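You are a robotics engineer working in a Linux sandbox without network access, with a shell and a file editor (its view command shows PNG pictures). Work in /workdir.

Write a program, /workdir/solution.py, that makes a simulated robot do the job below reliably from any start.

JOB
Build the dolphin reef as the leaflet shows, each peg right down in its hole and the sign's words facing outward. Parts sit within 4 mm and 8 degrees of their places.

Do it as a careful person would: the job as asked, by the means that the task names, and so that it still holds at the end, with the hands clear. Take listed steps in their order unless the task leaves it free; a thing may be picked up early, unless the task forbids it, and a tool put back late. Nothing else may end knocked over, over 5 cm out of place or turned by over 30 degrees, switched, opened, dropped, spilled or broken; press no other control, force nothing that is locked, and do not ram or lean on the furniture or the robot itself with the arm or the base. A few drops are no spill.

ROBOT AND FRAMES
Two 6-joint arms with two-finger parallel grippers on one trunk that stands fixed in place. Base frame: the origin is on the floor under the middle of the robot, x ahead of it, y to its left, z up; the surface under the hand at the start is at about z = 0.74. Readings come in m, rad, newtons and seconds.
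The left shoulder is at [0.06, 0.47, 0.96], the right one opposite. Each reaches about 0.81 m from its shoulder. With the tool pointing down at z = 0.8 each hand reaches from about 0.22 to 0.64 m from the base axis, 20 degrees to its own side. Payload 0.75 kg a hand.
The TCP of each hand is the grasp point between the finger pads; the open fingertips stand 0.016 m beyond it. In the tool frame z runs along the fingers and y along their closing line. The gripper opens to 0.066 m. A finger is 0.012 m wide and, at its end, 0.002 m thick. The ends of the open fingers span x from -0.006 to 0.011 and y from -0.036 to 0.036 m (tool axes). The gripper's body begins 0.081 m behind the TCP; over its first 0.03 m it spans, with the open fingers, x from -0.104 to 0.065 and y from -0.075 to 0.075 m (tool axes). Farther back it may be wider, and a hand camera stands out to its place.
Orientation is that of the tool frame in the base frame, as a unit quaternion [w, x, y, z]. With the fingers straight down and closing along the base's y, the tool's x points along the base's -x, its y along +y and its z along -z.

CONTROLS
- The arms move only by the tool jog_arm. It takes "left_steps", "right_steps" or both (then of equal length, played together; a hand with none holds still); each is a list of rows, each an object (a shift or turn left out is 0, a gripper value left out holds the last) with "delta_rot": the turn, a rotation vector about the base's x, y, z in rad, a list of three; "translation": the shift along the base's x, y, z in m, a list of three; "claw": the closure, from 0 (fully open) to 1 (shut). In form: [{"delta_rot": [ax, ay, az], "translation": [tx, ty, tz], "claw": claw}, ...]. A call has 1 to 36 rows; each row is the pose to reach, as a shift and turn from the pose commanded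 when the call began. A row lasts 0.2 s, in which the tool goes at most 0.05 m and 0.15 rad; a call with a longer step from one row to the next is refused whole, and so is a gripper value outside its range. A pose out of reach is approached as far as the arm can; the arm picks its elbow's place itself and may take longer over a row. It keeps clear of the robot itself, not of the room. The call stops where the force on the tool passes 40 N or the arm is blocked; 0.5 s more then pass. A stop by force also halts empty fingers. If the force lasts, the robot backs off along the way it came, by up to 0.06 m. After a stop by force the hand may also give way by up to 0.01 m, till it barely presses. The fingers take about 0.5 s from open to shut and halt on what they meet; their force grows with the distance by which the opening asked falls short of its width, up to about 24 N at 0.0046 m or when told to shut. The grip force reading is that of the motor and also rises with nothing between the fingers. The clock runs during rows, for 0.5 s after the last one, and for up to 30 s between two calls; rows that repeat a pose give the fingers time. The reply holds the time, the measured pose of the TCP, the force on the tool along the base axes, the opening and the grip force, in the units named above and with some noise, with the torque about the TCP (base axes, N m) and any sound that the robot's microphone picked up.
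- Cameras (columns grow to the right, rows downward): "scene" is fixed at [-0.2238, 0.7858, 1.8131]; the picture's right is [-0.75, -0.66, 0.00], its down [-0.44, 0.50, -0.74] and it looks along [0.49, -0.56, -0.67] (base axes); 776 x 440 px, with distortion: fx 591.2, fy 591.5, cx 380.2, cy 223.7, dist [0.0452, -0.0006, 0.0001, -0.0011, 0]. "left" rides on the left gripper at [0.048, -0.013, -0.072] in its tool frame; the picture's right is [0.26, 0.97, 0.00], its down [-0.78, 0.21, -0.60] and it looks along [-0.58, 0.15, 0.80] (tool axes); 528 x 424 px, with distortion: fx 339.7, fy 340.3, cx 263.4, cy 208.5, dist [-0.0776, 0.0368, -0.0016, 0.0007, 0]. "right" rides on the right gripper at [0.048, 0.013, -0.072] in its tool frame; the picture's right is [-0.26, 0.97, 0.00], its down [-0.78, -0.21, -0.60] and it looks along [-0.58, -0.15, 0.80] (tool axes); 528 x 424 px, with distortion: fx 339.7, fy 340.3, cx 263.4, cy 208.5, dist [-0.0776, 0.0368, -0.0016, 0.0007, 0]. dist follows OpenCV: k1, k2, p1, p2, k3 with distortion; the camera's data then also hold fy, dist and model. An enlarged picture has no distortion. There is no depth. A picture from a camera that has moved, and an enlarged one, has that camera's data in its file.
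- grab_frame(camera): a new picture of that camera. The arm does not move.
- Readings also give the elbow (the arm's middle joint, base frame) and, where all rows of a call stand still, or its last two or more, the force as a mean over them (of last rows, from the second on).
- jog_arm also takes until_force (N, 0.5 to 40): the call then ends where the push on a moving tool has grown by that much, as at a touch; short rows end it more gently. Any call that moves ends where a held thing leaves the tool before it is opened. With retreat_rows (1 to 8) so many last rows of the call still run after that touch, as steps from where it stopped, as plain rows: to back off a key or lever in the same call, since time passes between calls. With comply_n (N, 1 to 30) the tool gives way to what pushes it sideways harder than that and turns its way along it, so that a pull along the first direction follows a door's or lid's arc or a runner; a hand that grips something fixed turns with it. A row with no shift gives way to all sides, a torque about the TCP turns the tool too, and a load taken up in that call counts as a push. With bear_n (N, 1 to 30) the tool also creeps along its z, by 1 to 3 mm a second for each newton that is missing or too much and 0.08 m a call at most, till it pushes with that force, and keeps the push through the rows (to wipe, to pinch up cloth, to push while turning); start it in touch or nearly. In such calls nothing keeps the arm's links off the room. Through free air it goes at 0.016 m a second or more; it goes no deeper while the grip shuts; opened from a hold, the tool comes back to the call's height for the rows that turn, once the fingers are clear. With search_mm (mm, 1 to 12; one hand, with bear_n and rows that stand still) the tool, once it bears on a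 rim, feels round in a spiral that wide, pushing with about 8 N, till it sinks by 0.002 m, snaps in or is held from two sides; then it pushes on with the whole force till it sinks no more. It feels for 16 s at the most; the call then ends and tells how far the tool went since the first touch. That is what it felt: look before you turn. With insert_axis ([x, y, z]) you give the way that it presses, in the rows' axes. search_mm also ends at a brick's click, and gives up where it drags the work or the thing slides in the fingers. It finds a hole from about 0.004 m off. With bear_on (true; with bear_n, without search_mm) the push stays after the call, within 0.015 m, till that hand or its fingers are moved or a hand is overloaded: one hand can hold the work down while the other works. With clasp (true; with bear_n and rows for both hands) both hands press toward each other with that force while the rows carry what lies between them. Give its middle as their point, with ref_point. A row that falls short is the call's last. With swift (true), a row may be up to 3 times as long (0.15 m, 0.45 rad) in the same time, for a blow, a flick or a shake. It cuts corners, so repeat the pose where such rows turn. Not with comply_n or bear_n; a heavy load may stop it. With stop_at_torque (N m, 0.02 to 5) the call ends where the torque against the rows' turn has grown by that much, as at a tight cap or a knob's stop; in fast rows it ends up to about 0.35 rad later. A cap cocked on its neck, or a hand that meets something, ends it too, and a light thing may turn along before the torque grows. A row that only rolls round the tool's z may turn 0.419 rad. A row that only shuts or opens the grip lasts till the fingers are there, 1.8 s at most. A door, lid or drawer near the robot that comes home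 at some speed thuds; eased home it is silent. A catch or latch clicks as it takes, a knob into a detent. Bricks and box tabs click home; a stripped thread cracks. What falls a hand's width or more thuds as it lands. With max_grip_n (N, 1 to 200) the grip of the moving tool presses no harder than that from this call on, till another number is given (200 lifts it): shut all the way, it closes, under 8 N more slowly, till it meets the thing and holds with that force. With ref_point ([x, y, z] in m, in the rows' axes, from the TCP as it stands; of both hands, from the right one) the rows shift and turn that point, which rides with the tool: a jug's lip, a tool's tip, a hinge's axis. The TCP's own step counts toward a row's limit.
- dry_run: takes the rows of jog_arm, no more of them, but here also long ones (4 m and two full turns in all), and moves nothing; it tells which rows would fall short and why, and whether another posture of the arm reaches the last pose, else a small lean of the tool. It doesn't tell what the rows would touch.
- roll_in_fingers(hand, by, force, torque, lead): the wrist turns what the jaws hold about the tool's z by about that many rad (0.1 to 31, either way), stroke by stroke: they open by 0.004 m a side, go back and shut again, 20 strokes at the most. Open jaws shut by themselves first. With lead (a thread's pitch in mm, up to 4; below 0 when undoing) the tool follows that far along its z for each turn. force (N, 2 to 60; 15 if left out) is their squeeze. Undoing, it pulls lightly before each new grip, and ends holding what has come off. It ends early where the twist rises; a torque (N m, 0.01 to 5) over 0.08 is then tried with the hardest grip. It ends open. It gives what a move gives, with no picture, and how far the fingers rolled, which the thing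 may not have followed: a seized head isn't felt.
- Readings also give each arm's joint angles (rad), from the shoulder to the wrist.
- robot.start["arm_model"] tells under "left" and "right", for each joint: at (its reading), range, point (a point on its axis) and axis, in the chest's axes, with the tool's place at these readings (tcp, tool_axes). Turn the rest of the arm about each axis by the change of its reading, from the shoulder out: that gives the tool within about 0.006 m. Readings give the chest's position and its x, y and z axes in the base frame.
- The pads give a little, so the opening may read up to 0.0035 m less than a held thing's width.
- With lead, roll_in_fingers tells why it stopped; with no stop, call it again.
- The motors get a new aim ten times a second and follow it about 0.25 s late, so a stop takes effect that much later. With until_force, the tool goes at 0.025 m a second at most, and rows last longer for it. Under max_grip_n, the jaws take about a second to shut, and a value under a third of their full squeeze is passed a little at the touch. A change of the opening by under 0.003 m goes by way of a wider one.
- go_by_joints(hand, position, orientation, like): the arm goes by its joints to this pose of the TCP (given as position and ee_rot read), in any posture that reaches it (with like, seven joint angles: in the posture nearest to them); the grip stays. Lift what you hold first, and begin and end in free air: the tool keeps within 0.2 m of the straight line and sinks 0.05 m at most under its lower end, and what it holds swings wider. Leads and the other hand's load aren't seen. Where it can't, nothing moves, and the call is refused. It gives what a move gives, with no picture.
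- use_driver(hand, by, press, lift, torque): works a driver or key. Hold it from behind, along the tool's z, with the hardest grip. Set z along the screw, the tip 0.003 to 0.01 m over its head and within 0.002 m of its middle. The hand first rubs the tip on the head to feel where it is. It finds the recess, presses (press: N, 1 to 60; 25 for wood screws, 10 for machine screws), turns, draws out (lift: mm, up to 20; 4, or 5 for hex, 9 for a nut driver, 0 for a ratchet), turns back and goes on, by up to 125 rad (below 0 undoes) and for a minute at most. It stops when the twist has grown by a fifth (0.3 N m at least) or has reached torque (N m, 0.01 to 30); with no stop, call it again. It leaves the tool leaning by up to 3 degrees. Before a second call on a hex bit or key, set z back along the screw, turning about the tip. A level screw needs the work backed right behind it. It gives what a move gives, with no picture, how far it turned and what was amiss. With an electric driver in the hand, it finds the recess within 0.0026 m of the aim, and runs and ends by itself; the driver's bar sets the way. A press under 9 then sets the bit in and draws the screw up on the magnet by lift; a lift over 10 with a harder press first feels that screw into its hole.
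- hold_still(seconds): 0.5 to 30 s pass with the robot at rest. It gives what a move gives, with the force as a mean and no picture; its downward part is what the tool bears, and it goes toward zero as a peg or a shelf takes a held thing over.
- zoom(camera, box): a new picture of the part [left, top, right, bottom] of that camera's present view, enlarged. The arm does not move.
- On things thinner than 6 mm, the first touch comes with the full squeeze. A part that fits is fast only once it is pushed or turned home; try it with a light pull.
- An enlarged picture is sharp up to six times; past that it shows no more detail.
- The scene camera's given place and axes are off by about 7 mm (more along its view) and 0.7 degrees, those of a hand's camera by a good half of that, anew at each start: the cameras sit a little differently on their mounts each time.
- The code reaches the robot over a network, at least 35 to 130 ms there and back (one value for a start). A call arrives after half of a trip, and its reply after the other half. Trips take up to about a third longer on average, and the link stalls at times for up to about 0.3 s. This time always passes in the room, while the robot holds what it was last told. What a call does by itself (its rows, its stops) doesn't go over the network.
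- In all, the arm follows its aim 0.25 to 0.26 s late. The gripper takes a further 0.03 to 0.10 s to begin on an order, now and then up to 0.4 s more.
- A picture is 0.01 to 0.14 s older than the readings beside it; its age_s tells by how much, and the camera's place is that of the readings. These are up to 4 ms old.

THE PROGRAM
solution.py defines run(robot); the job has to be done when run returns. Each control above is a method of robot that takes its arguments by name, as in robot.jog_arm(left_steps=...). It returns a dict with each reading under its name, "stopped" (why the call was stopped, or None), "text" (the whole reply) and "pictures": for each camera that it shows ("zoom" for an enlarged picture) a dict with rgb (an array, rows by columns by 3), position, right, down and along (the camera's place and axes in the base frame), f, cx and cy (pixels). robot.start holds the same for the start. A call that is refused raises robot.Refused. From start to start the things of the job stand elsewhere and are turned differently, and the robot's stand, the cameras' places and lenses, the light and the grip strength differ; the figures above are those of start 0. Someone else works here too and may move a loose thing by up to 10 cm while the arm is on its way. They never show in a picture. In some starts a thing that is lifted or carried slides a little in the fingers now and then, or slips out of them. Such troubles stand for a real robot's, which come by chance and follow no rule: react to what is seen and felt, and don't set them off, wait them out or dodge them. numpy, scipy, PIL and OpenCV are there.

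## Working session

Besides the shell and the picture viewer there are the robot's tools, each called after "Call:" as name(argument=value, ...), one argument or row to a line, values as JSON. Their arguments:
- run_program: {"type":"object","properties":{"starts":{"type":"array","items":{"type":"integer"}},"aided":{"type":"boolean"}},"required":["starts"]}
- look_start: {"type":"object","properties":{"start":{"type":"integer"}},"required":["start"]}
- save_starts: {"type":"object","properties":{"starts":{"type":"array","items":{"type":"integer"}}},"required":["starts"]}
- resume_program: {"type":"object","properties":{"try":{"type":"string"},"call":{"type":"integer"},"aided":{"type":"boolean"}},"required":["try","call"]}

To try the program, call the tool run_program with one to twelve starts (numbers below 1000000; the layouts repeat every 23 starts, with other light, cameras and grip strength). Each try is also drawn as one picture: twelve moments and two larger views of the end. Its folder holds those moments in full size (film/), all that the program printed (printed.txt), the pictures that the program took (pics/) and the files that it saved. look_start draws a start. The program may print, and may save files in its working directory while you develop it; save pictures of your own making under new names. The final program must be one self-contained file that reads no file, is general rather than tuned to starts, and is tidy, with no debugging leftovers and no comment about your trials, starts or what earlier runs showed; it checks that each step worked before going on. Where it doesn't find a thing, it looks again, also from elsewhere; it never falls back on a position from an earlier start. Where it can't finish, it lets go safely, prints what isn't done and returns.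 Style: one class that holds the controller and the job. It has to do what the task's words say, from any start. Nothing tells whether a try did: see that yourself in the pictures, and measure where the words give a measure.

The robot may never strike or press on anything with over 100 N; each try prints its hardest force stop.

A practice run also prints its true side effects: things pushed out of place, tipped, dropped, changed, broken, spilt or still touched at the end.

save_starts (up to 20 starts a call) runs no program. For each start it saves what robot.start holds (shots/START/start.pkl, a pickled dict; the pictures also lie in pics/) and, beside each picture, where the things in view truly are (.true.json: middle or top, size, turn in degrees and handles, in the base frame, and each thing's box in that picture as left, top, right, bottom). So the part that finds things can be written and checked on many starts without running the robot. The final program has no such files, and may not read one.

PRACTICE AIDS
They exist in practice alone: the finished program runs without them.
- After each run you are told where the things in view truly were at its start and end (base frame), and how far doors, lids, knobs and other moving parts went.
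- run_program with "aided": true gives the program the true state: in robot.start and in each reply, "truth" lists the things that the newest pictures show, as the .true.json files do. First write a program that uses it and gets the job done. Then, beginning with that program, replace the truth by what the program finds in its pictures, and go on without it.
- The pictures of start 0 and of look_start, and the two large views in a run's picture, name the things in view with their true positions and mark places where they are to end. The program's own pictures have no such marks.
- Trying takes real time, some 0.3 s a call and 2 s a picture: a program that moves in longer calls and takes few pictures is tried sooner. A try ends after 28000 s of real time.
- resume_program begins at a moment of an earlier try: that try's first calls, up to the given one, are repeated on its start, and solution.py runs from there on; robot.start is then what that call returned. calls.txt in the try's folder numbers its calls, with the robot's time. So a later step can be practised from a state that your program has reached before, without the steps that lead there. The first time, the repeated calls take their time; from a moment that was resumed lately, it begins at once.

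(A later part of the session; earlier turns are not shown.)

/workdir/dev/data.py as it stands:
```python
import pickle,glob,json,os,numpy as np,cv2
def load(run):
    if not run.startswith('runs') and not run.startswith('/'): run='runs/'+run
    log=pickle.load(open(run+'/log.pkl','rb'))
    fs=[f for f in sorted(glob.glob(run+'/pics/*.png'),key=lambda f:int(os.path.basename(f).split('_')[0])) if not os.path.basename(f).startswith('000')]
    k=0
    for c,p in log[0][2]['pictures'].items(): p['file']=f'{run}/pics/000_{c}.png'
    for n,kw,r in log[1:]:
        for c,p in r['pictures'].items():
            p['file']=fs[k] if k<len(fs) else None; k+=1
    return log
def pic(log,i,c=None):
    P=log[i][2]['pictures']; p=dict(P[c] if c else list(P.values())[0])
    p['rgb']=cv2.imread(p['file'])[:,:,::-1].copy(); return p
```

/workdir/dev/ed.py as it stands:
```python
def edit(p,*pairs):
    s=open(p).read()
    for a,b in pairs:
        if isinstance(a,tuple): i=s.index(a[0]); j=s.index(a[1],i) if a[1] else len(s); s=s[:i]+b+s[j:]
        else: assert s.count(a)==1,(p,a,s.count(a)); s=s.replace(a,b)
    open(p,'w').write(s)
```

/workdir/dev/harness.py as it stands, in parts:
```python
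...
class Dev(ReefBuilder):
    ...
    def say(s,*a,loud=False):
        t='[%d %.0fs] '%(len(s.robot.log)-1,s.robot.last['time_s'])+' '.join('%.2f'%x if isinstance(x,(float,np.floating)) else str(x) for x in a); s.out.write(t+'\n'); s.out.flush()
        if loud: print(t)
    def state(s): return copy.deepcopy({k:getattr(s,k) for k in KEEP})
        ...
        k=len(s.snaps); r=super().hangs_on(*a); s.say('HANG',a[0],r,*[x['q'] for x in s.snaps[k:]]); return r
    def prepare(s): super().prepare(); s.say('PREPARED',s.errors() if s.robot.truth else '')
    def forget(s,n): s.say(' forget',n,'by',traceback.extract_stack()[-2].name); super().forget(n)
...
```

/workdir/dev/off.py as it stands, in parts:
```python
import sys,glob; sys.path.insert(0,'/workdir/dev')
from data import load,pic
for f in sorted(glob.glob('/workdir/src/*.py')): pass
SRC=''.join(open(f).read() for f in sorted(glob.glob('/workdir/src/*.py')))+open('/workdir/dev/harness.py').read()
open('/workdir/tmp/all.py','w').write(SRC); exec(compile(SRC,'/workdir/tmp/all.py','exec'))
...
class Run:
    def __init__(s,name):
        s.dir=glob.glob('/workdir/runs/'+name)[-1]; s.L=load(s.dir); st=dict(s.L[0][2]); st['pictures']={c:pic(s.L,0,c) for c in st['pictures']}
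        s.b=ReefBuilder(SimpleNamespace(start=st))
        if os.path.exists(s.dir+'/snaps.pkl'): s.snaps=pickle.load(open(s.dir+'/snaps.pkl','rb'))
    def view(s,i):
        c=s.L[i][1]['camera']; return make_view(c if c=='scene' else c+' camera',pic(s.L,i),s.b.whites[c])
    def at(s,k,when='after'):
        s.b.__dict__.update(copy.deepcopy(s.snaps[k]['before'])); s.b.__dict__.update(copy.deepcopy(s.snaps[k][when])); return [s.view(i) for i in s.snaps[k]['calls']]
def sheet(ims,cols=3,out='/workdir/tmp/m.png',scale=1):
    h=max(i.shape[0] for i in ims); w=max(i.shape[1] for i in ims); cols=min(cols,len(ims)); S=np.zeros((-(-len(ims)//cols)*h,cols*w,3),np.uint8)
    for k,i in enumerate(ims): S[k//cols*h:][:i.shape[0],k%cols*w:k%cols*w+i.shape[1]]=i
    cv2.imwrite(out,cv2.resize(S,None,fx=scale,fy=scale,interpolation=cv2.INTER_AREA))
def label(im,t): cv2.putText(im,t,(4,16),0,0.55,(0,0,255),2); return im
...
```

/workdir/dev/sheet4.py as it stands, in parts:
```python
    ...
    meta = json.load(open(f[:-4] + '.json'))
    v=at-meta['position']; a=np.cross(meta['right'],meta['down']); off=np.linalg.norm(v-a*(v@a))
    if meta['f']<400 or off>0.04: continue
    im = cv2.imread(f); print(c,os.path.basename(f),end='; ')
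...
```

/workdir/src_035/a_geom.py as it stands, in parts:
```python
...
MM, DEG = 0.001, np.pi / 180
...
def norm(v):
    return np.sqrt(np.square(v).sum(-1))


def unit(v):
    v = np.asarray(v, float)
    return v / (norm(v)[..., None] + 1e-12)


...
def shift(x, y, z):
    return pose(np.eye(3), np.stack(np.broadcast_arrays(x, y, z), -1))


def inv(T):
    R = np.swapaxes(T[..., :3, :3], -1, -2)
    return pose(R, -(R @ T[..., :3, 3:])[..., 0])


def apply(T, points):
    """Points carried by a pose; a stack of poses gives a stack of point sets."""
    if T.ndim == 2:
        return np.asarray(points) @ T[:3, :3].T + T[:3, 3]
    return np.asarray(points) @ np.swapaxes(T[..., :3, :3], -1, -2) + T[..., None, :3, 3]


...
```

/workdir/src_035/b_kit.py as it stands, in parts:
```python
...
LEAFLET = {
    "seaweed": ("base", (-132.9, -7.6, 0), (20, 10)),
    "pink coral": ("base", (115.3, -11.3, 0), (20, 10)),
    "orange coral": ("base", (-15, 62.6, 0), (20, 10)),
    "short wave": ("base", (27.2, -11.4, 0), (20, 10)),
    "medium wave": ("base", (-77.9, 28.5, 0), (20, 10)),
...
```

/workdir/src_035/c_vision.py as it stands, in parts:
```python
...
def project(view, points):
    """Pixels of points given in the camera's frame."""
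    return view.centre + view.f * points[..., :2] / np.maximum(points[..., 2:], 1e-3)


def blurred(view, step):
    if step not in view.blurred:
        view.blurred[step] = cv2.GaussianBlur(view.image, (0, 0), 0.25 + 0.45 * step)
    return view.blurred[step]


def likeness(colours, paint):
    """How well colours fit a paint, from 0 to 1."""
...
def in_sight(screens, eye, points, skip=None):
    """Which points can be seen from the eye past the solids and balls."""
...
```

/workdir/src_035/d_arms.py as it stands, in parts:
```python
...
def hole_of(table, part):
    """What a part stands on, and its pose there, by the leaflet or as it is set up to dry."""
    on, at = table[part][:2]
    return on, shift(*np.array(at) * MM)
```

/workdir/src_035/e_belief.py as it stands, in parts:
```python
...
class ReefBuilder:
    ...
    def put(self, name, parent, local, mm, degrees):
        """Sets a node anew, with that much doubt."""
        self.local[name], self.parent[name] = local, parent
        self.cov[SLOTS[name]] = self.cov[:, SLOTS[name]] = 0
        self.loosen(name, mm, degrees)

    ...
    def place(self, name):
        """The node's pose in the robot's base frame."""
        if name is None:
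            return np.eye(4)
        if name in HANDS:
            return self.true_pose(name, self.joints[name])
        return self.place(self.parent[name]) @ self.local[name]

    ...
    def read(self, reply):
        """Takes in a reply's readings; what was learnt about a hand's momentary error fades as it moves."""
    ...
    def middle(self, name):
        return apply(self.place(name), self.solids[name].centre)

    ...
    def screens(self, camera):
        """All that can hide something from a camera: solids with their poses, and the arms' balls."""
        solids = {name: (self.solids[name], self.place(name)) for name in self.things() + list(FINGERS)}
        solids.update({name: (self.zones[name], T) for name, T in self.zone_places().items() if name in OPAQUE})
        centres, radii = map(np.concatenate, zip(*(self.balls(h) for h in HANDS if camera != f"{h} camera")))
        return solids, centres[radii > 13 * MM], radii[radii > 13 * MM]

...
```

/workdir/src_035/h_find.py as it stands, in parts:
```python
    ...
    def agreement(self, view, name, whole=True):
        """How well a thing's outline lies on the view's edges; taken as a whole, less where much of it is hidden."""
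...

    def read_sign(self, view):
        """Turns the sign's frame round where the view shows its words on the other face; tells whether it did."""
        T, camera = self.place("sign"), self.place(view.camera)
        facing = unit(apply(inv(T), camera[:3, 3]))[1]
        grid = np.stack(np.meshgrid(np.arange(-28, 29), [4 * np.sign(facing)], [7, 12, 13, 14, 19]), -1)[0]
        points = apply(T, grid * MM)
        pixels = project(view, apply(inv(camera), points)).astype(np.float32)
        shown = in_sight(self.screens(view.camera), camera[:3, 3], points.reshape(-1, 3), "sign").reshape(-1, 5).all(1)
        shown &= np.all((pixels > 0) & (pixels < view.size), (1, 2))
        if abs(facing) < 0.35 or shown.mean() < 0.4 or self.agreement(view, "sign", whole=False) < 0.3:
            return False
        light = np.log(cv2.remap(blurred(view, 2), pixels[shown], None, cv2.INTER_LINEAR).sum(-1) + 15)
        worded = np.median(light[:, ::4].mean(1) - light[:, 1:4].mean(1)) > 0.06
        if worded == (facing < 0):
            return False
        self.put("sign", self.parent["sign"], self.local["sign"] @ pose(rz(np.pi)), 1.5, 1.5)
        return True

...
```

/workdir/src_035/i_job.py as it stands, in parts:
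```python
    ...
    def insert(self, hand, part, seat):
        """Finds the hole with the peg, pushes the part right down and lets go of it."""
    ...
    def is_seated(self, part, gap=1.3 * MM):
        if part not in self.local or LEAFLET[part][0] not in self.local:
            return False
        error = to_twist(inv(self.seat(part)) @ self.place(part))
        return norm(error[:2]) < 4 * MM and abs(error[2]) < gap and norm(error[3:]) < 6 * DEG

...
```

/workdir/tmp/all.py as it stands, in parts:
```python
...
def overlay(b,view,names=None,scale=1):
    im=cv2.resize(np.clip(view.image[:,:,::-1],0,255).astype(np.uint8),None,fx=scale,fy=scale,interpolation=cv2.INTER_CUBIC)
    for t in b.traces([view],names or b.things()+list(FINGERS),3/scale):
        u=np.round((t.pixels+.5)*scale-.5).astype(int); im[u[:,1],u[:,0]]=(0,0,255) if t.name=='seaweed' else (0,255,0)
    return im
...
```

```bash
cd /workdir && cat $(ls runs/035_start328/pics/*_zoom.json | tail -3) | tr -d ' \n' | cut -c1-900; echo; sed -n 12,38p src/c_vision.py; sed -n 157,172p src/e_belief.py; sed -n 269,272p src/a_geom.py
```

```text
{"position":[0.4615,-0.1633,0.9025],"right":[-0.9538,0.2712,0.1296],"down":[0.219,0.3316,0.9176],"along":[0.206,0.9036,-0.3757],"f":325.0,"cx":263.8,"cy":207.8,"age_s":0.137}{"position":[0.3086,-0.0056,1.0488],"right":[-0.3384,0.8325,-0.4387],"down":[0.2323,0.5257,0.8184],"along":[0.9119,0.1751,-0.3713],"f":325.0,"cx":263.8,"cy":207.8,"age_s":0.119}{"position":[0.2677,-0.0689,1.0034],"right":[-0.2855,-0.8462,-0.4499],"down":[-0.7379,0.4937,-0.4602],"along":[0.6116,0.2006,-0.7653],"f":325.0,"cx":263.8,"cy":207.8,"age_s":0.123}



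def table_white(rgb):
    """The colour cast of a picture, from its bright and pale parts."""
    pixels = cv2.blur(rgb, (5, 5))[::4, ::4].reshape(-1, 3) + 1.0
    top = pixels.max(1)
    pale = pixels[(pixels.min(1) > 0.64 * top) & (top >= np.median(top)) & (top < 252)]
    return np.median(pale / pale.mean(1)[:, None], 0) if len(pale) > 50 else np.ones(3)


def make_view(camera, picture, white):
    image = (picture["rgb"] / white).astype(np.float32)
    return SimpleNamespace(camera=camera, image=image, f=picture["f"], blurred={},
                           centre=np.array([picture["cx"], picture["cy"]]) - 0.38,
                           size=np.array(image.shape[1::-1]))


def project(view, points):
    """Pixels of points given in the camera's frame."""
    return view.centre + view.f * points[..., :2] / np.maximum(points[..., 2:], 1e-3)


def blurred(view, step):
    if step not in view.blurred:
        view.blurred[step] = cv2.GaussianBlur(view.image, (0, 0), 0.25 + 0.45 * step)
    return view.blurred[step]

    def look(self, camera, at=None, size=None):
        """A picture about so high around a point, or the camera's whole view."""
        lens = self.robot.start["pictures"][camera]
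        node = camera if camera == "scene" else f"{camera} camera"
        whole = np.array(lens["rgb"].shape[1::-1])
        middle = half = whole / 2
        if at is not None:
            seen = apply(inv(self.place(node)), at)
            scale = lens["f"] / max(seen[2], 0.02)
            half = half * np.clip(scale * size / whole[1], 1 / 6, 1)
            middle = np.clip((lens["cx"], lens["cy"]) + scale * seen[:2], half, whole - half)
        reply = self.robot.zoom(camera=camera, box=np.r_[middle - half, middle + half].round().astype(int).tolist())
        if camera in HANDS:
            self.loosen(camera, 0.15, 0.07)
        return make_view(node, reply["pictures"]["zoom"], self.whites[camera])

def sign_shape(bevel):
    return [(block((-38, 38), (-4, 4), (0, 26), bevel), "sign"), (peg(40, 6), "peg")], []
```

```bash
cd /workdir && python3 - <<'EOF'
p='dev/sheet4.py'; s=open(p).read()
s=s.replace("off=np.linalg.norm(v-a*(v@a))","z=v@a; off=np.hypot(meta['cx']+meta['f']*(v@meta['right'])/z-264,meta['cy']+meta['f']*(v@meta['down'])/z-212)*abs(z)/meta['f']")
s=s.replace("meta['f']<400 or off>0.04","meta['f']<340 or off>0.045")
open(p,'w').write(s)
EOF
./py -c "import cv2,glob; print({cv2.imread(f).shape for f in glob.glob('/workdir/runs/035_start328/pics/7*_zoom.png')})"; ./py dev/sheet4.py 035_start328 300 760 tmp/s.png "(0.479,-0.045,0.80)"
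```

```text
{(425, 528, 3)}
309 353_zoom.png; 317 361_zoom.png; 322 366_zoom.png; 501 553_zoom.png; 550 604_zoom.png; 595 651_zoom.png; 603 659_zoom.png; 608 664_zoom.png; 633 690_zoom.png; 683 742_zoom.png; 729 789_zoom.png; 737 797_zoom.png; 742 802_zoom.png; 
```

View /workdir/tmp/s.png

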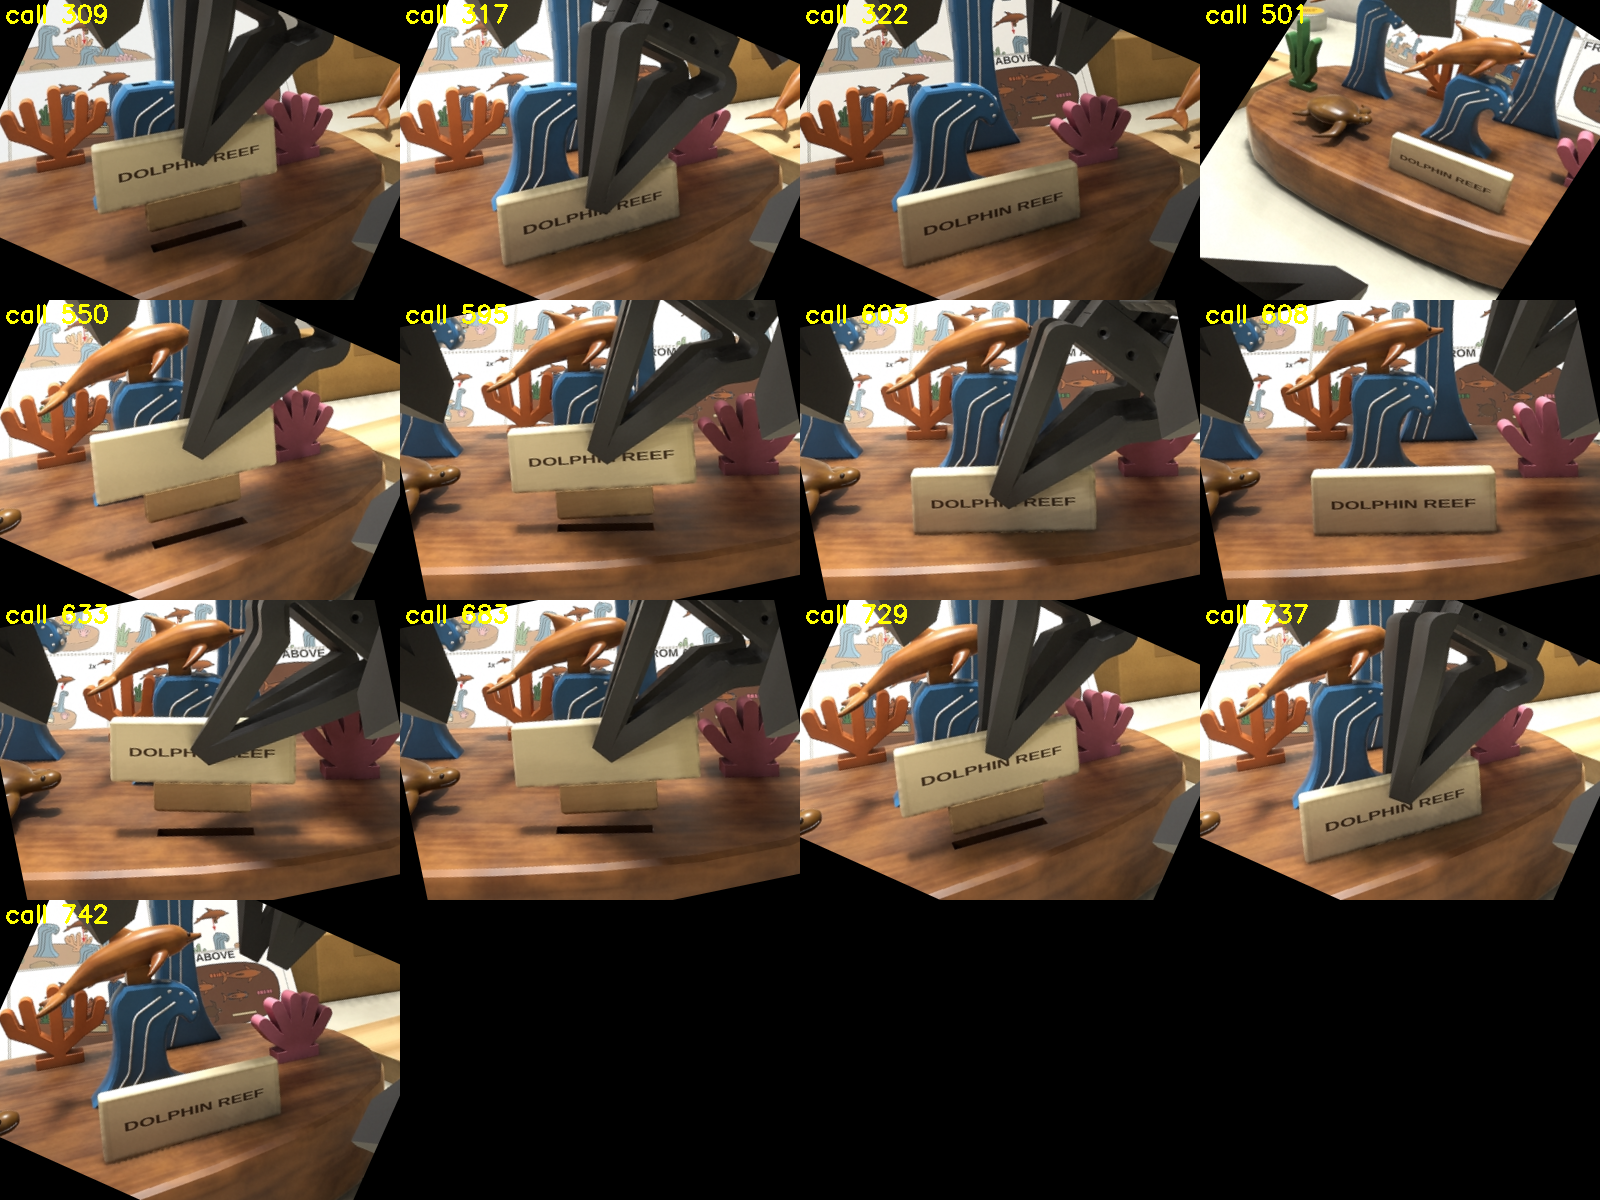

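```bash
cd /workdir && cat dev/go.py && python3 - <<'EOF'
p='dev/harness.py'; s=open(p).read()
if 'def read_sign' not in s:
    s=s.replace("    def prepare(s):","""    def read_sign(s,view):
        st=s.state(); r=super().read_sign(view); s.snaps.append(dict(calls=[view.call],names=['sign'],before=st,after={},q=0,read=r)); s.say('READ#%d'%(len(s.snaps)-1),r); return r
    def prepare(s):""",1)
    open(p,'w').write(s)
EOF
./mk go
```

```text
def main(b): b.build()
2201 solution.py
```

Call:
run_program(
  starts=[328,332],
)

```text
start 328: the program ran to its end; ended at 943 s after 507 calls; force stops 0; side effects: none; picture: runs/036_start328/film.png
truly, at the start (base frame, m): orange coral middle [0.454, 0.35, 0.779], turned -90.0 degrees; pink coral middle [0.454, 0.25, 0.774], turned -90.0 degrees; green seaweed middle [0.548, 0.433, 0.781], turned -76.0 degrees; tall wave middle [0.745, 0.257, 0.809], turned 33.0 degrees; medium wave middle [0.709, 0.431, 0.792], turned 58.0 degrees; short wave middle [0.729, 0.325, 0.775], turned -11.0 degrees; pegged turtle middle [0.443, -0.498, 0.759], turned -92.0 degrees; title sign middle [0.43, -0.263, 0.766], turned -84.0 degrees; large leaping dolphin middle [0.609, -0.293, 0.804], turned -84.0 degrees; medium leaping dolphin middle [0.519, -0.252, 0.802], turned -84.0 degrees; small leaping dolphin middle [0.532, -0.381, 0.798], turned -84.0 degrees; side fin middle [0.464, 0.702, 0.748], turned -90.0 degrees; side fin middle [0.459, 0.617, 0.748], turned -90.0 degrees; hammer snout middle [0.459, 0.535, 0.747], turned -84.0 degrees; hinge pin middle [0.578, 0.676, 0.761], turned -90.0 degrees; shark head middle [0.554, 0.818, 0.761], turned -90.0 degrees
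truly, at the end (base frame, m): orange coral middle [0.611, 0.007, 0.801], turned 90.0 degrees; pink coral middle [0.537, -0.123, 0.796], turned -90.0 degrees; green seaweed middle [0.541, 0.125, 0.81], turned -90.0 degrees; tall wave middle [0.604, -0.073, 0.838], turned -90.0 degrees; medium wave middle [0.577, 0.07, 0.822], turned -90.0 degrees; short wave middle [0.537, -0.035, 0.804], turned -90.0 degrees; pegged turtle middle [0.499, 0.056, 0.788], turned -90.0 degrees; title sign middle [0.479, -0.045, 0.788], turned -90.0 degrees; large leaping dolphin middle [0.604, -0.062, 0.923], turned -91.0 degrees; medium leaping dolphin middle [0.577, 0.078, 0.888], turned -90.0 degrees; small leaping dolphin middle [0.538, -0.028, 0.85], turned -91.0 degrees; hammer snout middle [0.459, 0.535, 0.747], turned -84.0 degrees; side fin middle [0.459, 0.617, 0.748], turned -90.0 degrees; drying board middle [0.521, -0.311, 0.764], turned -84.0 degrees; hinge pin middle [0.578, 0.588, 0.761], turned -90.0 degrees; hinge pin middle [0.578, 0.632, 0.761], turned -90.0 degrees
The dolphin reef is built.
sea 1 l p1 58s | pincor 8 lr p1 88s | oracor 12 lr p1 81s | showav 6 l p2 74s | medwav 3 l p1 60s | talwav 11 lr p1 103s | sig 1 r p1 60s | tur 16 rlr p1 154s | smadol 1 r p1 47s | meddol 6 r p1 53s | lardol 2 r p1 44s
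real 1199 s, cpu 183 s

start 332: the program ran to its end; ended at 931 s after 522 calls; force stops 0; side effects: none; picture: runs/036_start332/film.png
truly, at the start (base frame, m): orange coral middle [0.454, 0.3, 0.779], turned -90.0 degrees; pink coral middle [0.454, 0.2, 0.774], turned -90.0 degrees; green seaweed middle [0.507, 0.421, 0.781], turned 131.0 degrees; tall wave middle [0.673, 0.348, 0.809], turned 91.0 degrees; medium wave middle [0.4, 0.142, 0.792], turned 102.0 degrees; short wave middle [0.364, 0.331, 0.775], turned -77.0 degrees; pegged turtle middle [0.338, -0.031, 0.759], turned 117.0 degrees; title sign middle [0.418, -0.346, 0.766], turned -98.0 degrees; large leaping dolphin middle [0.585, -0.417, 0.804], turned -98.0 degrees; medium leaping dolphin middle [0.508, -0.356, 0.802], turned -98.0 degrees; small leaping dolphin middle [0.49, -0.485, 0.798], turned -98.0 degrees; reef base middle [0.548, -0.058, 0.761], turned -90.0 degrees; drying board middle [0.539, 0.25, 0.75], turned -90.0 degrees; drying board middle [0.494, -0.415, 0.764], turned -98.0 degrees
truly, at the end (base frame, m): orange coral middle [0.611, -0.043, 0.801], turned 90.0 degrees; pink coral middle [0.537, -0.173, 0.796], turned -90.0 degrees; green seaweed middle [0.541, 0.075, 0.81], turned -90.0 degrees; tall wave middle [0.604, -0.123, 0.838], turned -91.0 degrees; medium wave middle [0.577, 0.02, 0.822], turned -90.0 degrees; short wave middle [0.537, -0.085, 0.804], turned -90.0 degrees; pegged turtle middle [0.499, 0.006, 0.788], turned -90.0 degrees; title sign middle [0.479, -0.095, 0.788], turned -90.0 degrees; large leaping dolphin middle [0.604, -0.113, 0.923], turned -91.0 degrees; medium leaping dolphin middle [0.578, 0.028, 0.888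], turned -91.0 degrees; small leaping dolphin middle [0.537, -0.078, 0.85], turned -90.0 degrees; hammer snout middle [0.459, 0.484, 0.747], turned -84.0 degrees; drying board middle [0.498, -0.413, 0.764], turned -98.0 degrees; side fin middle [0.459, 0.567, 0.748], turned -90.0 degrees; hinge pin middle [0.578, 0.626, 0.761], turned -90.0 degrees; small back fin middle [0.632, 0.52, 0.772], turned -90.0 degrees
The dolphin reef is built.
sea 1 l p3 88s | pincor 8 lr p1 90s | oracor 12 lr p1 86s | showav 9 lr p1 88s | medwav 9 lrl p1 128s | talwav 10 lr p1 80s | sig 1 r p1 58s | tur 2 r p1 72s | smadol 1 r p1 47s | meddol 3 r p1 58s | lardol 1 r p1 45s
real 1180 s, cpu 157 s
```

```bash
cd /workdir && ./mk >/dev/null && grep -E "sign|READ|CHECK" runs/036_start328/dev.txt | cut -c1-110 | tail -22
cat > dev/signs.py <<'EOF'
from off import *
def patch(b,view,T):
    camera=b.place(view.camera); facing=unit(apply(inv(T),camera[:3,3]))[1]
    grid=np.stack(np.meshgrid(np.arange(-28,29),[4*np.sign(facing)],np.arange(0,27)),-1)[0]
    points=apply(T,grid*MM); pixels=project(view,apply(inv(camera),points)).astype(np.float32)
    seen=in_sight(b.screens(view.camera),camera[:3,3],points.reshape(-1,3),'sign').reshape(-1,27)&np.all((pixels>0)&(pixels<view.size),2)
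    return facing,seen,[np.log(cv2.remap(blurred(view,k),pixels,None,cv2.INTER_LINEAR).sum(-1)+15) for k in (1,2)]
out=[]; rng=np.random.default_rng(0)
for d in sorted(sum((glob.glob('/workdir/runs/'+a) for a in sys.argv[2:]),[])):
    if not os.path.exists(d+'/snaps.pkl'): continue
    R=Run(os.path.basename(d)); b=R.b; seenc=set()
    for k in range(len(R.snaps)-1,-1,-1):
        s=R.snaps[k]
        if s['names']!=['sign'] or 'sign' not in s['after'].get('local',{}): continue
        for c,v in zip(s['calls'],R.at(k)):
            if c in seenc or v.camera=='scene': continue
            seenc.add(c); T=b.place('sign'); p=patch(b,v,T)
            if abs(p[0])<0.35: continue
            off=[patch(b,v,T@shift(0,0,z*MM)) for z in (-2.5,2.5)]
            out.append(dict(run=d[-12:],call=c,k=k,ag=b.agreement(v,'sign',whole=False),q=s['q'],p=p,off=off,px=norm(apply(inv(b.place(v.camera)),T[:3,3]))/v.f*1000))
pickle.dump(out,open('/workdir/tmp/signs%s.pkl'%sys.argv[1],'wb')); print(len(out))
EOF
(timeout 550 ./py dev/signs.py a '021_*' '023_*' '027_*' '036_*' '031*' '032*' 2>&1 | tail -3 &) ; timeout 550 ./py dev/signs.py b '020_*' '024_*' '025_*' '018_*' 2>&1 | tail -3; sleep 10
```

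```text
[313 567s]   fit#290 r sign 0.40 [ 0.6 -0.1  0.6 -0.2  0.2 -0.2]
[313 567s]   fit#291 r sign 0.40 [ 0.8 -0.1  0.7 -0.2  0.1 -0.3]
[314 567s] HANG sign False 0.58 0.65 0.65 0.62
[321 592s]   fit#300 r sign 0.52 [ 0.2 -0.1  0.1 -0.3 -0.3 -0.2]
[321 592s]   fit#301 r sign 0.54 [ 0.8 -0.2  0.5 -0.2 -0.6 -0.4]
[324 596s]   fit#305 l sign 0.54 [-0.4 -0.2  0.3 -0.1 -0.1 -0.3]
[324 596s]   fit#306 l sign 0.54 [-0.4 -0.2  0.3 -0.1 -0.1 -0.3]
[324 596s]   agree sign 0.61
[324 596s] READ#307 False
[332 604s]   fit#311 l sign 0.54 [ 0.  -0.3  0.  -0.4 -0.4 -0.2]
[332 604s]   fit#312 l sign 0.54 [ 0.  -0.3  0.  -0.4 -0.4 -0.2]
[332 604s]   agree sign 0.59
[332 604s] READ#313 False
[337 611s]   fit#317 l sign 0.49 [ 0.1  0.3 -0.4  0.4  0.  -0.4]
[494 909s] CHECK
[501 929s]   fit#491 r sign 0.14 [0. 0. 0. 0. 0. 0.]
[501 929s]  inspect sign
[505 935s]   fit#494 r sign 0.18 [ 0.2 -0.3 -0.2  0.   0.  -0.1]
[505 935s]   agree sign 0.19
[505 935s]   agree sign 0.19
[505 935s] READ#495 False
[505 935s]    sign [  0.1   0.  -13.1   0.2  -0.2  -0.4]
    p['rgb']=cv2.imread(p['file'])[:,:,::-1].copy(); return p
             ~~~~~~~~~~~~~~~~~~~~~^^^^^^^^^^
TypeError: 'NoneType' object is not subscriptable
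126
```

```bash
cd /workdir && timeout 550 ./py dev/signs.py a '021_*' '023_*' '027_*' '036_*' 2>&1 | tail -1
cat > dev/signs2.py <<'EOF'
from off import *
D=sum((pickle.load(open('/workdir/tmp/signs%s.pkl'%k,'rb')) for k in 'ab'),[])
def old(p):
    f,seen,(l1,l2)=p; r=[7,12,13,14,19]; sh=seen[:,r].all(1)
    if sh.mean()<0.4: return np.nan
    L=l2[sh][:,r]; return np.median(L[:,::4].mean(1)-L[:,1:4].mean(1))
def new(p,k=0):
    f,seen,ls=p; sh=seen[:,5:22].all(1)
    if sh.mean()<0.4: return np.nan
    L=ls[k][sh][:,5:22]
    return np.median((np.minimum(np.maximum.accumulate(L,1),np.maximum.accumulate(L[:,::-1],1)[:,::-1])-L).max(1))
np.set_printoptions(precision=2)
for nm,fn in (('old',old),('new1',new),('new2',lambda p:new(p,1))):
    for front in (1,0):
        E=[d for d in D if (d['p'][0]<0)==front and d['ag']>0.3]
        a=np.array([fn(d['p']) for d in E]); o=np.array([fn(p) for d in E for p in d['off']])
        print(nm,'front' if front else 'back ',np.isfinite(a).sum(),np.nanpercentile(a,[0,2,10,50,90,98,100]),'off',np.nanpercentile(o,[0,2,10,50,90,98,100]))
print([(d['run'],d['call'],round(new(d['p']),2)) for d in D if (d['p'][0]<0)!=(new(d['p'])>0.15) and np.isfinite(new(d['p']))])
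print('agree',np.percentile([d['ag'] for d in D],[0,2,10,50,90]))
R=Run('036_start328'); ims=[]
for k in (317,491,494):
    v=R.at(k)[0]; im=overlay(R.b,v,['sign'],2); c=(project(v,apply(inv(R.b.place(v.camera)),R.b.middle('sign')))*2).astype(int)
    ims.append(im[max(c[1]-200,0):c[1]+200,max(c[0]-270,0):c[0]+270])
sheet(ims)
EOF
./py dev/signs2.py 2>&1 | grep -v Warn; sed -n 40,86p src/c_vision.py; grep -n -B3 -A12 '"sign":' src/b_kit.py src/c_vision.py | grep -v "shape\|(.*(.*(.*(" | cut -c1-150 | head -30
```

```text
97
old front 202 [0.   0.11 0.17 0.21 0.26 0.28 0.3 ] off [-0.03 -0.01  0.    0.06  0.11  0.12  0.17]
old back  12 [-0.02 -0.02 -0.02 -0.    0.04  0.05  0.05] off [-0.03 -0.03 -0.01  0.    0.01  0.06  0.06]
new1 front 202 [0.   0.16 0.27 0.36 0.48 0.57 0.62] off [0.   0.16 0.3  0.43 0.59 0.71 0.78]
new1 back  12 [0.01 0.01 0.01 0.01 0.06 0.07 0.08] off [0.01 0.01 0.01 0.01 0.04 0.07 0.07]
new2 front 202 [0.   0.06 0.23 0.29 0.36 0.4  0.45] off [0.   0.06 0.25 0.32 0.41 0.47 0.5 ]
new2 back  12 [0.   0.   0.   0.01 0.05 0.07 0.07] off [0.   0.   0.   0.01 0.04 0.06 0.07]
[('018_start160', 442, np.float32(0.15)), ('020_start165', 717, np.float32(0.01)), ('020_start165', 714, np.float32(0.0)), ('020_start171', 659, np.float32(0.01)), ('024_start197', 467, np.float32(0.07)), ('025_start213', 486, np.float32(0.07))]
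agree [0.01 0.16 0.47 0.66 0.78]
def likeness(colours, paint):
    """How well colours fit a paint, from 0 to 1."""
    hue, spread, least, most = PAINTS[paint]
    logs = np.log(colours + 6)
    a, b = logs[..., 0] - logs[..., 1], logs[..., 1] - logs[..., 2]
    c, s = np.float32(np.cos(hue * DEG)), np.float32(np.sin(hue * DEG))
    along, across = a * c + b * s, b * c - a * s
    top = np.maximum(np.maximum(colours[..., 0], colours[..., 1]), colours[..., 2])
    beyond = np.maximum(0, np.maximum(least * top / (top + 12) - along, along - most))
    fit = np.exp(-0.5 * (np.square(across / spread) + np.square(beyond / 0.07)))
    return fit / (1 + (top / 95) ** 6) if paint == "black" else fit


def edge_likeness(inside, outside, paint):
    """How well the colours on both sides of an edge fit the border of that paint; varnish looks pale there."""
    if paint in ("hole", "stripe"):
        contrast = np.log((outside.sum(-1) + 30) / (inside.sum(-1) + 30))
        if paint == "hole":
            return np.clip(0.05 + 2.2 * contrast, 0.03, 1)
        return np.clip(-4 * contrast, 0, 1) * (0.2 + 0.8 * likeness(outside, "blue"))
    fit = likeness(inside, paint)
    if paint in ("dolphin", "turtle"):
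        fit = np.maximum(fit, 0.8 * likeness(inside, "sheen"))
    return (0.04 + 0.96 * fit) * (1 - 0.55 * likeness(outside, paint))


def find_edges(view, pixels, normals, paints, step, count=9):
    """Edges along each pixel's normal, up to count steps away: their offsets and strengths."""
    stops = np.arange(-count - 3, count + 4) * step
    tangents = normals[:, ::-1] * (1, -1)
    line = pixels[:, None] + stops[:, None] * normals[:, None]
    lines = np.concatenate([line + k * step * tangents[:, None] for k in (-1.5, 0, 1.5)]).astype(np.float32)
    colours = cv2.remap(blurred(view, step), lines, None, cv2.INTER_LINEAR, borderMode=cv2.BORDER_REPLICATE)
    left, middle, right = colours.reshape(3, len(pixels), -1, 3)
    profile = (left + middle + right) / 3
    rise = profile[:, 2:] - profile[:, :-2]
    slope = norm(2 * rise - rise.mean(-1, keepdims=True))
    before, here, after = slope[:, 1:-3], slope[:, 2:-2], slope[:, 3:-1]
    offsets = stops[3:-3] + step * np.clip(0.5 * (after - before) / (2 * here - before - after + 1e-6), -1, 1)
    floor = 7 + 0.07 * profile[:, 3:-3].mean(-1)
    strength = here ** 2 / (here ** 2 + floor ** 2 + 3 * np.square(right - left)[:, 3:-3].sum(-1))
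    strength *= (here >= before) & (here > after)
    for paint in set(paints):
        rows, k = paints == paint, 1 if paint == "stripe" else 2
        strength[rows] *= edge_likeness(profile[rows, 3 - k:-3 - k], profile[rows, 3 + k:k - 3], paint)
    return offsets, strength

src/b_kit.py-11-    "short wave": ("base", (27.2, -11.4, 0), (20, 10)),
src/b_kit.py-12-    "medium wave": ("base", (-77.9, 28.5, 0), (20, 10)),
src/b_kit.py-13-    "tall wave": ("base", (65.1, 55.7, 0), (20, 10)),
src/b_kit.py:14:    "sign": ("base", (37.4, -69.4, 0), (40, 6)),
src/b_kit.py-15-    "turtle": ("base", (-64.7, -49.5, 0), (8, 8)),
src/b_kit.py-16-    "small dolphin": ("short wave", (0.3, 0, 58), (8, 8)),
src/b_kit.py-17-    "medium dolphin": ("medium wave", (0.2, 0, 92), (8, 8)),
src/b_kit.py-18-    "large dolphin": ("tall wave", (0.6, 0, 125), (8, 8)),
src/b_kit.py-19-}
src/b_kit.py-20-DOLPHIN = dict(
src/b_kit.py-21-    collar=(6.1, 6),
src/b_kit.py-24-          (22.1, 0, 24.4, 10.3, 11.4), (28.6, 0, 25.4, 8.7, 9.7), (30.5, 0, 25.2, 7.7, 8.6),
src/b_kit.py-25-          (37.9, 0, 24.9, 3.8, 3.1), (45.6, 0, 26.1, 1.5, 1.6)],
src/b_kit.py-26-    fin=[(-4.7, 0, 29, 11.4, 2.9), (-12.7, 0, 36.3, 6.1, 1.9), (-18.5, 0, 38.8, 3.6, 1.5),
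--
src/b_kit.py-67-               (26.6, 101.6)],
src/b_kit.py-69-                (16.5, 113.8)], bevel=1.3, socket=(0.57, 8.45)),
src/b_kit.py-72-        collar=(6, 6.1),
src/b_kit.py-73-        shell=[(-25.8, 0, 11.5, 2.3, 1.9), (-23.1, 0, 12.6, 6.7, 3.6), (-18.3, 0, 13.5, 11.9, 5.8),
src/b_kit.py-74-               (-8.7, 0, 14.7, 16.6, 8.6), (-1.8, 0, 14.9, 17.9, 9.8), (5.8, 0, 14.8, 16.9, 9.2),
src/b_kit.py-75-               (14.7, 0, 14.4, 13.8, 6.5), (18.8, 0, 14.6, 7.4, 4.8), (20.3, 0, 15, 5.1, 3.9)],
src/b_kit.py-77-              (34.3, 0, 16.3, 1.7, 1.8)],
src/b_kit.py-78-        flipper=[(14.6, 10.4, 11.5, 4.7, 3.3), (16.7, 20, 10.2, 4.2, 2.6), (16.1, 25.5, 9.2, 4.1, 2.2),
src/b_kit.py-79-                 (12.4, 29.5, 8.3, 2.8, 1.7), (5.2, 34, 7, 0.5, 0.8)],
src/b_kit.py-80-        leg=[(-17.3, 10.3, 10.7, 5.2, 2.9), (-23.4, 15.7, 8.8, 5, 2), (-30.4, 16.8, 7, 1.1, 1)],
src/b_kit.py-81-        chords=[(0.04, 0.01), (0.26, 0.09)]),
--
src/c_vision.py-7-    "blue": (213, 0.16, 0.30, 2.5), "green": (134, 0.17, 0.28, 2.0), "pink": (-17, 0.17, 0.28, 1.2),
src/c_vision.py-8-    "orange": (46, 0.11, 0.62, 2.0), "dolphin": (50, 0.10, 0.45, 1.3), "turtle": (54, 0.11, 0.25, 1.2),
src/c_vision.py-9-    "base": (41, 0.10, 0.18, 1.0), "board": (61, 0.07, 0.18, 0.7), "peg": (57, 0.10, 0.25, 1.0),
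```

View /workdir/tmp/m.png

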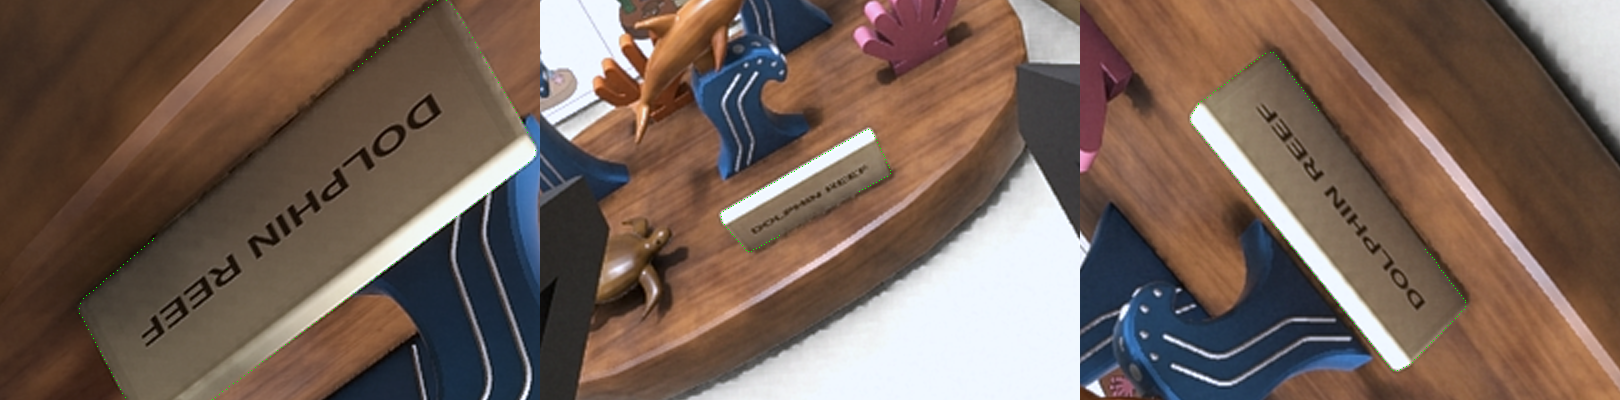

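```bash
cd /workdir && grep -n "FIT.*=" src/*.py | head -2 | cut -c1-140; sed -n 88,103p src/c_vision.py | grep -n likeness; cat > tmp/e.py <<'EOF'
import sys; sys.path.insert(0,'/workdir/dev'); from ed import edit
edit('/workdir/src/c_vision.py',('''    fit = likeness(inside, paint)
    if paint in ("dolphin", "turtle"):
        fit = np.maximum(fit, 0.8 * likeness(inside, "sheen"))
    return (0.04 + 0.96 * fit) * (1 - 0.55 * likeness(outside, paint))
''','''    fit, beyond = likeness(inside, paint), likeness(outside, paint)
    if paint in ("dolphin", "turtle"):
        fit = np.maximum(fit, 0.8 * likeness(inside, "sheen"))
    if paint == "sign":
        # The pale sign glares white where it faces the light.
        fit = np.maximum(fit, np.clip((inside.mean(-1) - 200) / 30, 0, 1))
    return (0.04 + 0.96 * fit) * (1 - 0.55 * beyond)
'''))
EOF
cat > dev/signs3.py <<'EOF'
import off
from off import *
D=sum((pickle.load(open('/workdir/tmp/signs%s.pkl'%k,'rb')) for k in 'ab'),[])
el0=off.edge_likeness
def mk(lo,both):
    def el(inside,outside,paint):
        if paint!='sign': return el0(inside,outside,paint)
        g=lambda c: np.clip((c.mean(-1)-lo)/30,0,1)
        return (0.04+0.96*np.maximum(likeness(inside,paint),g(inside)))*(1-0.55*np.maximum(likeness(outside,paint),both*g(outside)))
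    return el
V={'old':el0,'in200':mk(200,0),'both200':mk(200,1),'both170':mk(170,1)}
res={k:[] for k in V}; R=None; rng=np.random.default_rng(0)
for d in D:
    if R is None or not R.dir.endswith(d['run']): R=Run(d['run'])
    b=R.b; s=R.snaps[d['k']]; v=R.at(d['k'])[s['calls'].index(d['call'])]
    seated=b.parent['sign']=='base' and b.is_seated('sign',4*MM)
    for k,el in V.items():
        off.edge_likeness=el; R.b.__dict__.update(copy.deepcopy(s['before'])); R.b.__dict__.update(copy.deepcopy(s['after']))
        ag=b.agreement(v,'sign',whole=False); e=np.nan
        if seated:
            e=0
            for z in (-3,0,3):
                b.put('sign','base',hole_of(LEAFLET,'sign')[1]@shift(0,0,z*MM),(0.5,0.5,2.5),1.5); b.fit([v],['sign']); e=max(e,abs(b.local['sign'][2,3]/MM))
        res[k].append((ag,e))
np.set_printoptions(precision=2)
for k,r in res.items():
    r=np.array(r); i=[j for j,d in enumerate(D) if d['run'].endswith('328')]
    print(k,np.percentile(r[:,0],[0,2,5,10,50,90]),'err',np.nanpercentile(r[:,1],[50,80,90,95,100]),'328',r[i].T.ravel())
def new(p):
    L=p[2][0][p[1][:,5:22].all(1)][:,5:22]
    return np.median((np.minimum(np.maximum.accumulate(L,1),np.maximum.accumulate(L[:,::-1],1)[:,::-1])-L).max(1)) if len(L)>22 else np.nan
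ims=[]
for d in D:
    n=new(d['p'])
    if 0.04<n<0.22:
        L=np.exp(d['p'][2][0]).T[::-1]; im=np.clip(L/np.median(L)*170,0,255).astype(np.uint8); im=cv2.cvtColor(cv2.resize(im,None,fx=5,fy=5,interpolation=0),8)
        ims.append(label(im,'%s %d n%.2f px%.1f ag%.1f'%(d['run'][-3:],d['call'],n,d['px'],d['ag'])))
sheet(ims,5)
EOF
timeout 570 ./py dev/signs3.py 2>&1 | grep -v Warn
```

```text
src/d_arms.py:258:FAINT_FIT, POOR_FIT, FAIR_FIT, GOOD_FIT, SURE_FIT = 0.15, 0.18, 0.37, 0.43, 0.55
src/h_find.py:230:            return fit > (FAINT_FIT if part == "turtle" else POOR_FIT)
12:            strength = cv2.dilate(strength * edge_likeness(moved[k - 6], moved[k], paint), np.ones((3, 3)))
old [0.01 0.16 0.38 0.47 0.66 0.78] err [0.31 0.54 0.98 1.54 9.81] 328 [0.19 0.14 0.57 0.59 0.61 5.59 6.75 0.22  nan  nan]
in200 [0.01 0.22 0.45 0.54 0.66 0.78] err [0.3  0.5  0.68 0.91 1.24] 328 [0.61 0.59 0.61 0.6  0.61 0.4  0.76 0.24  nan  nan]
both200 [0.01 0.22 0.45 0.53 0.66 0.78] err [0.3  0.5  0.68 0.91 1.25] 328 [0.61 0.59 0.61 0.6  0.61 0.4  0.76 0.24  nan  nan]
both170 [0.01 0.22 0.45 0.53 0.67 0.78] err [0.3  0.49 0.68 0.84 1.19] 328 [0.61 0.59 0.61 0.6  0.61 0.4  0.76 0.24  nan  nan]
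```

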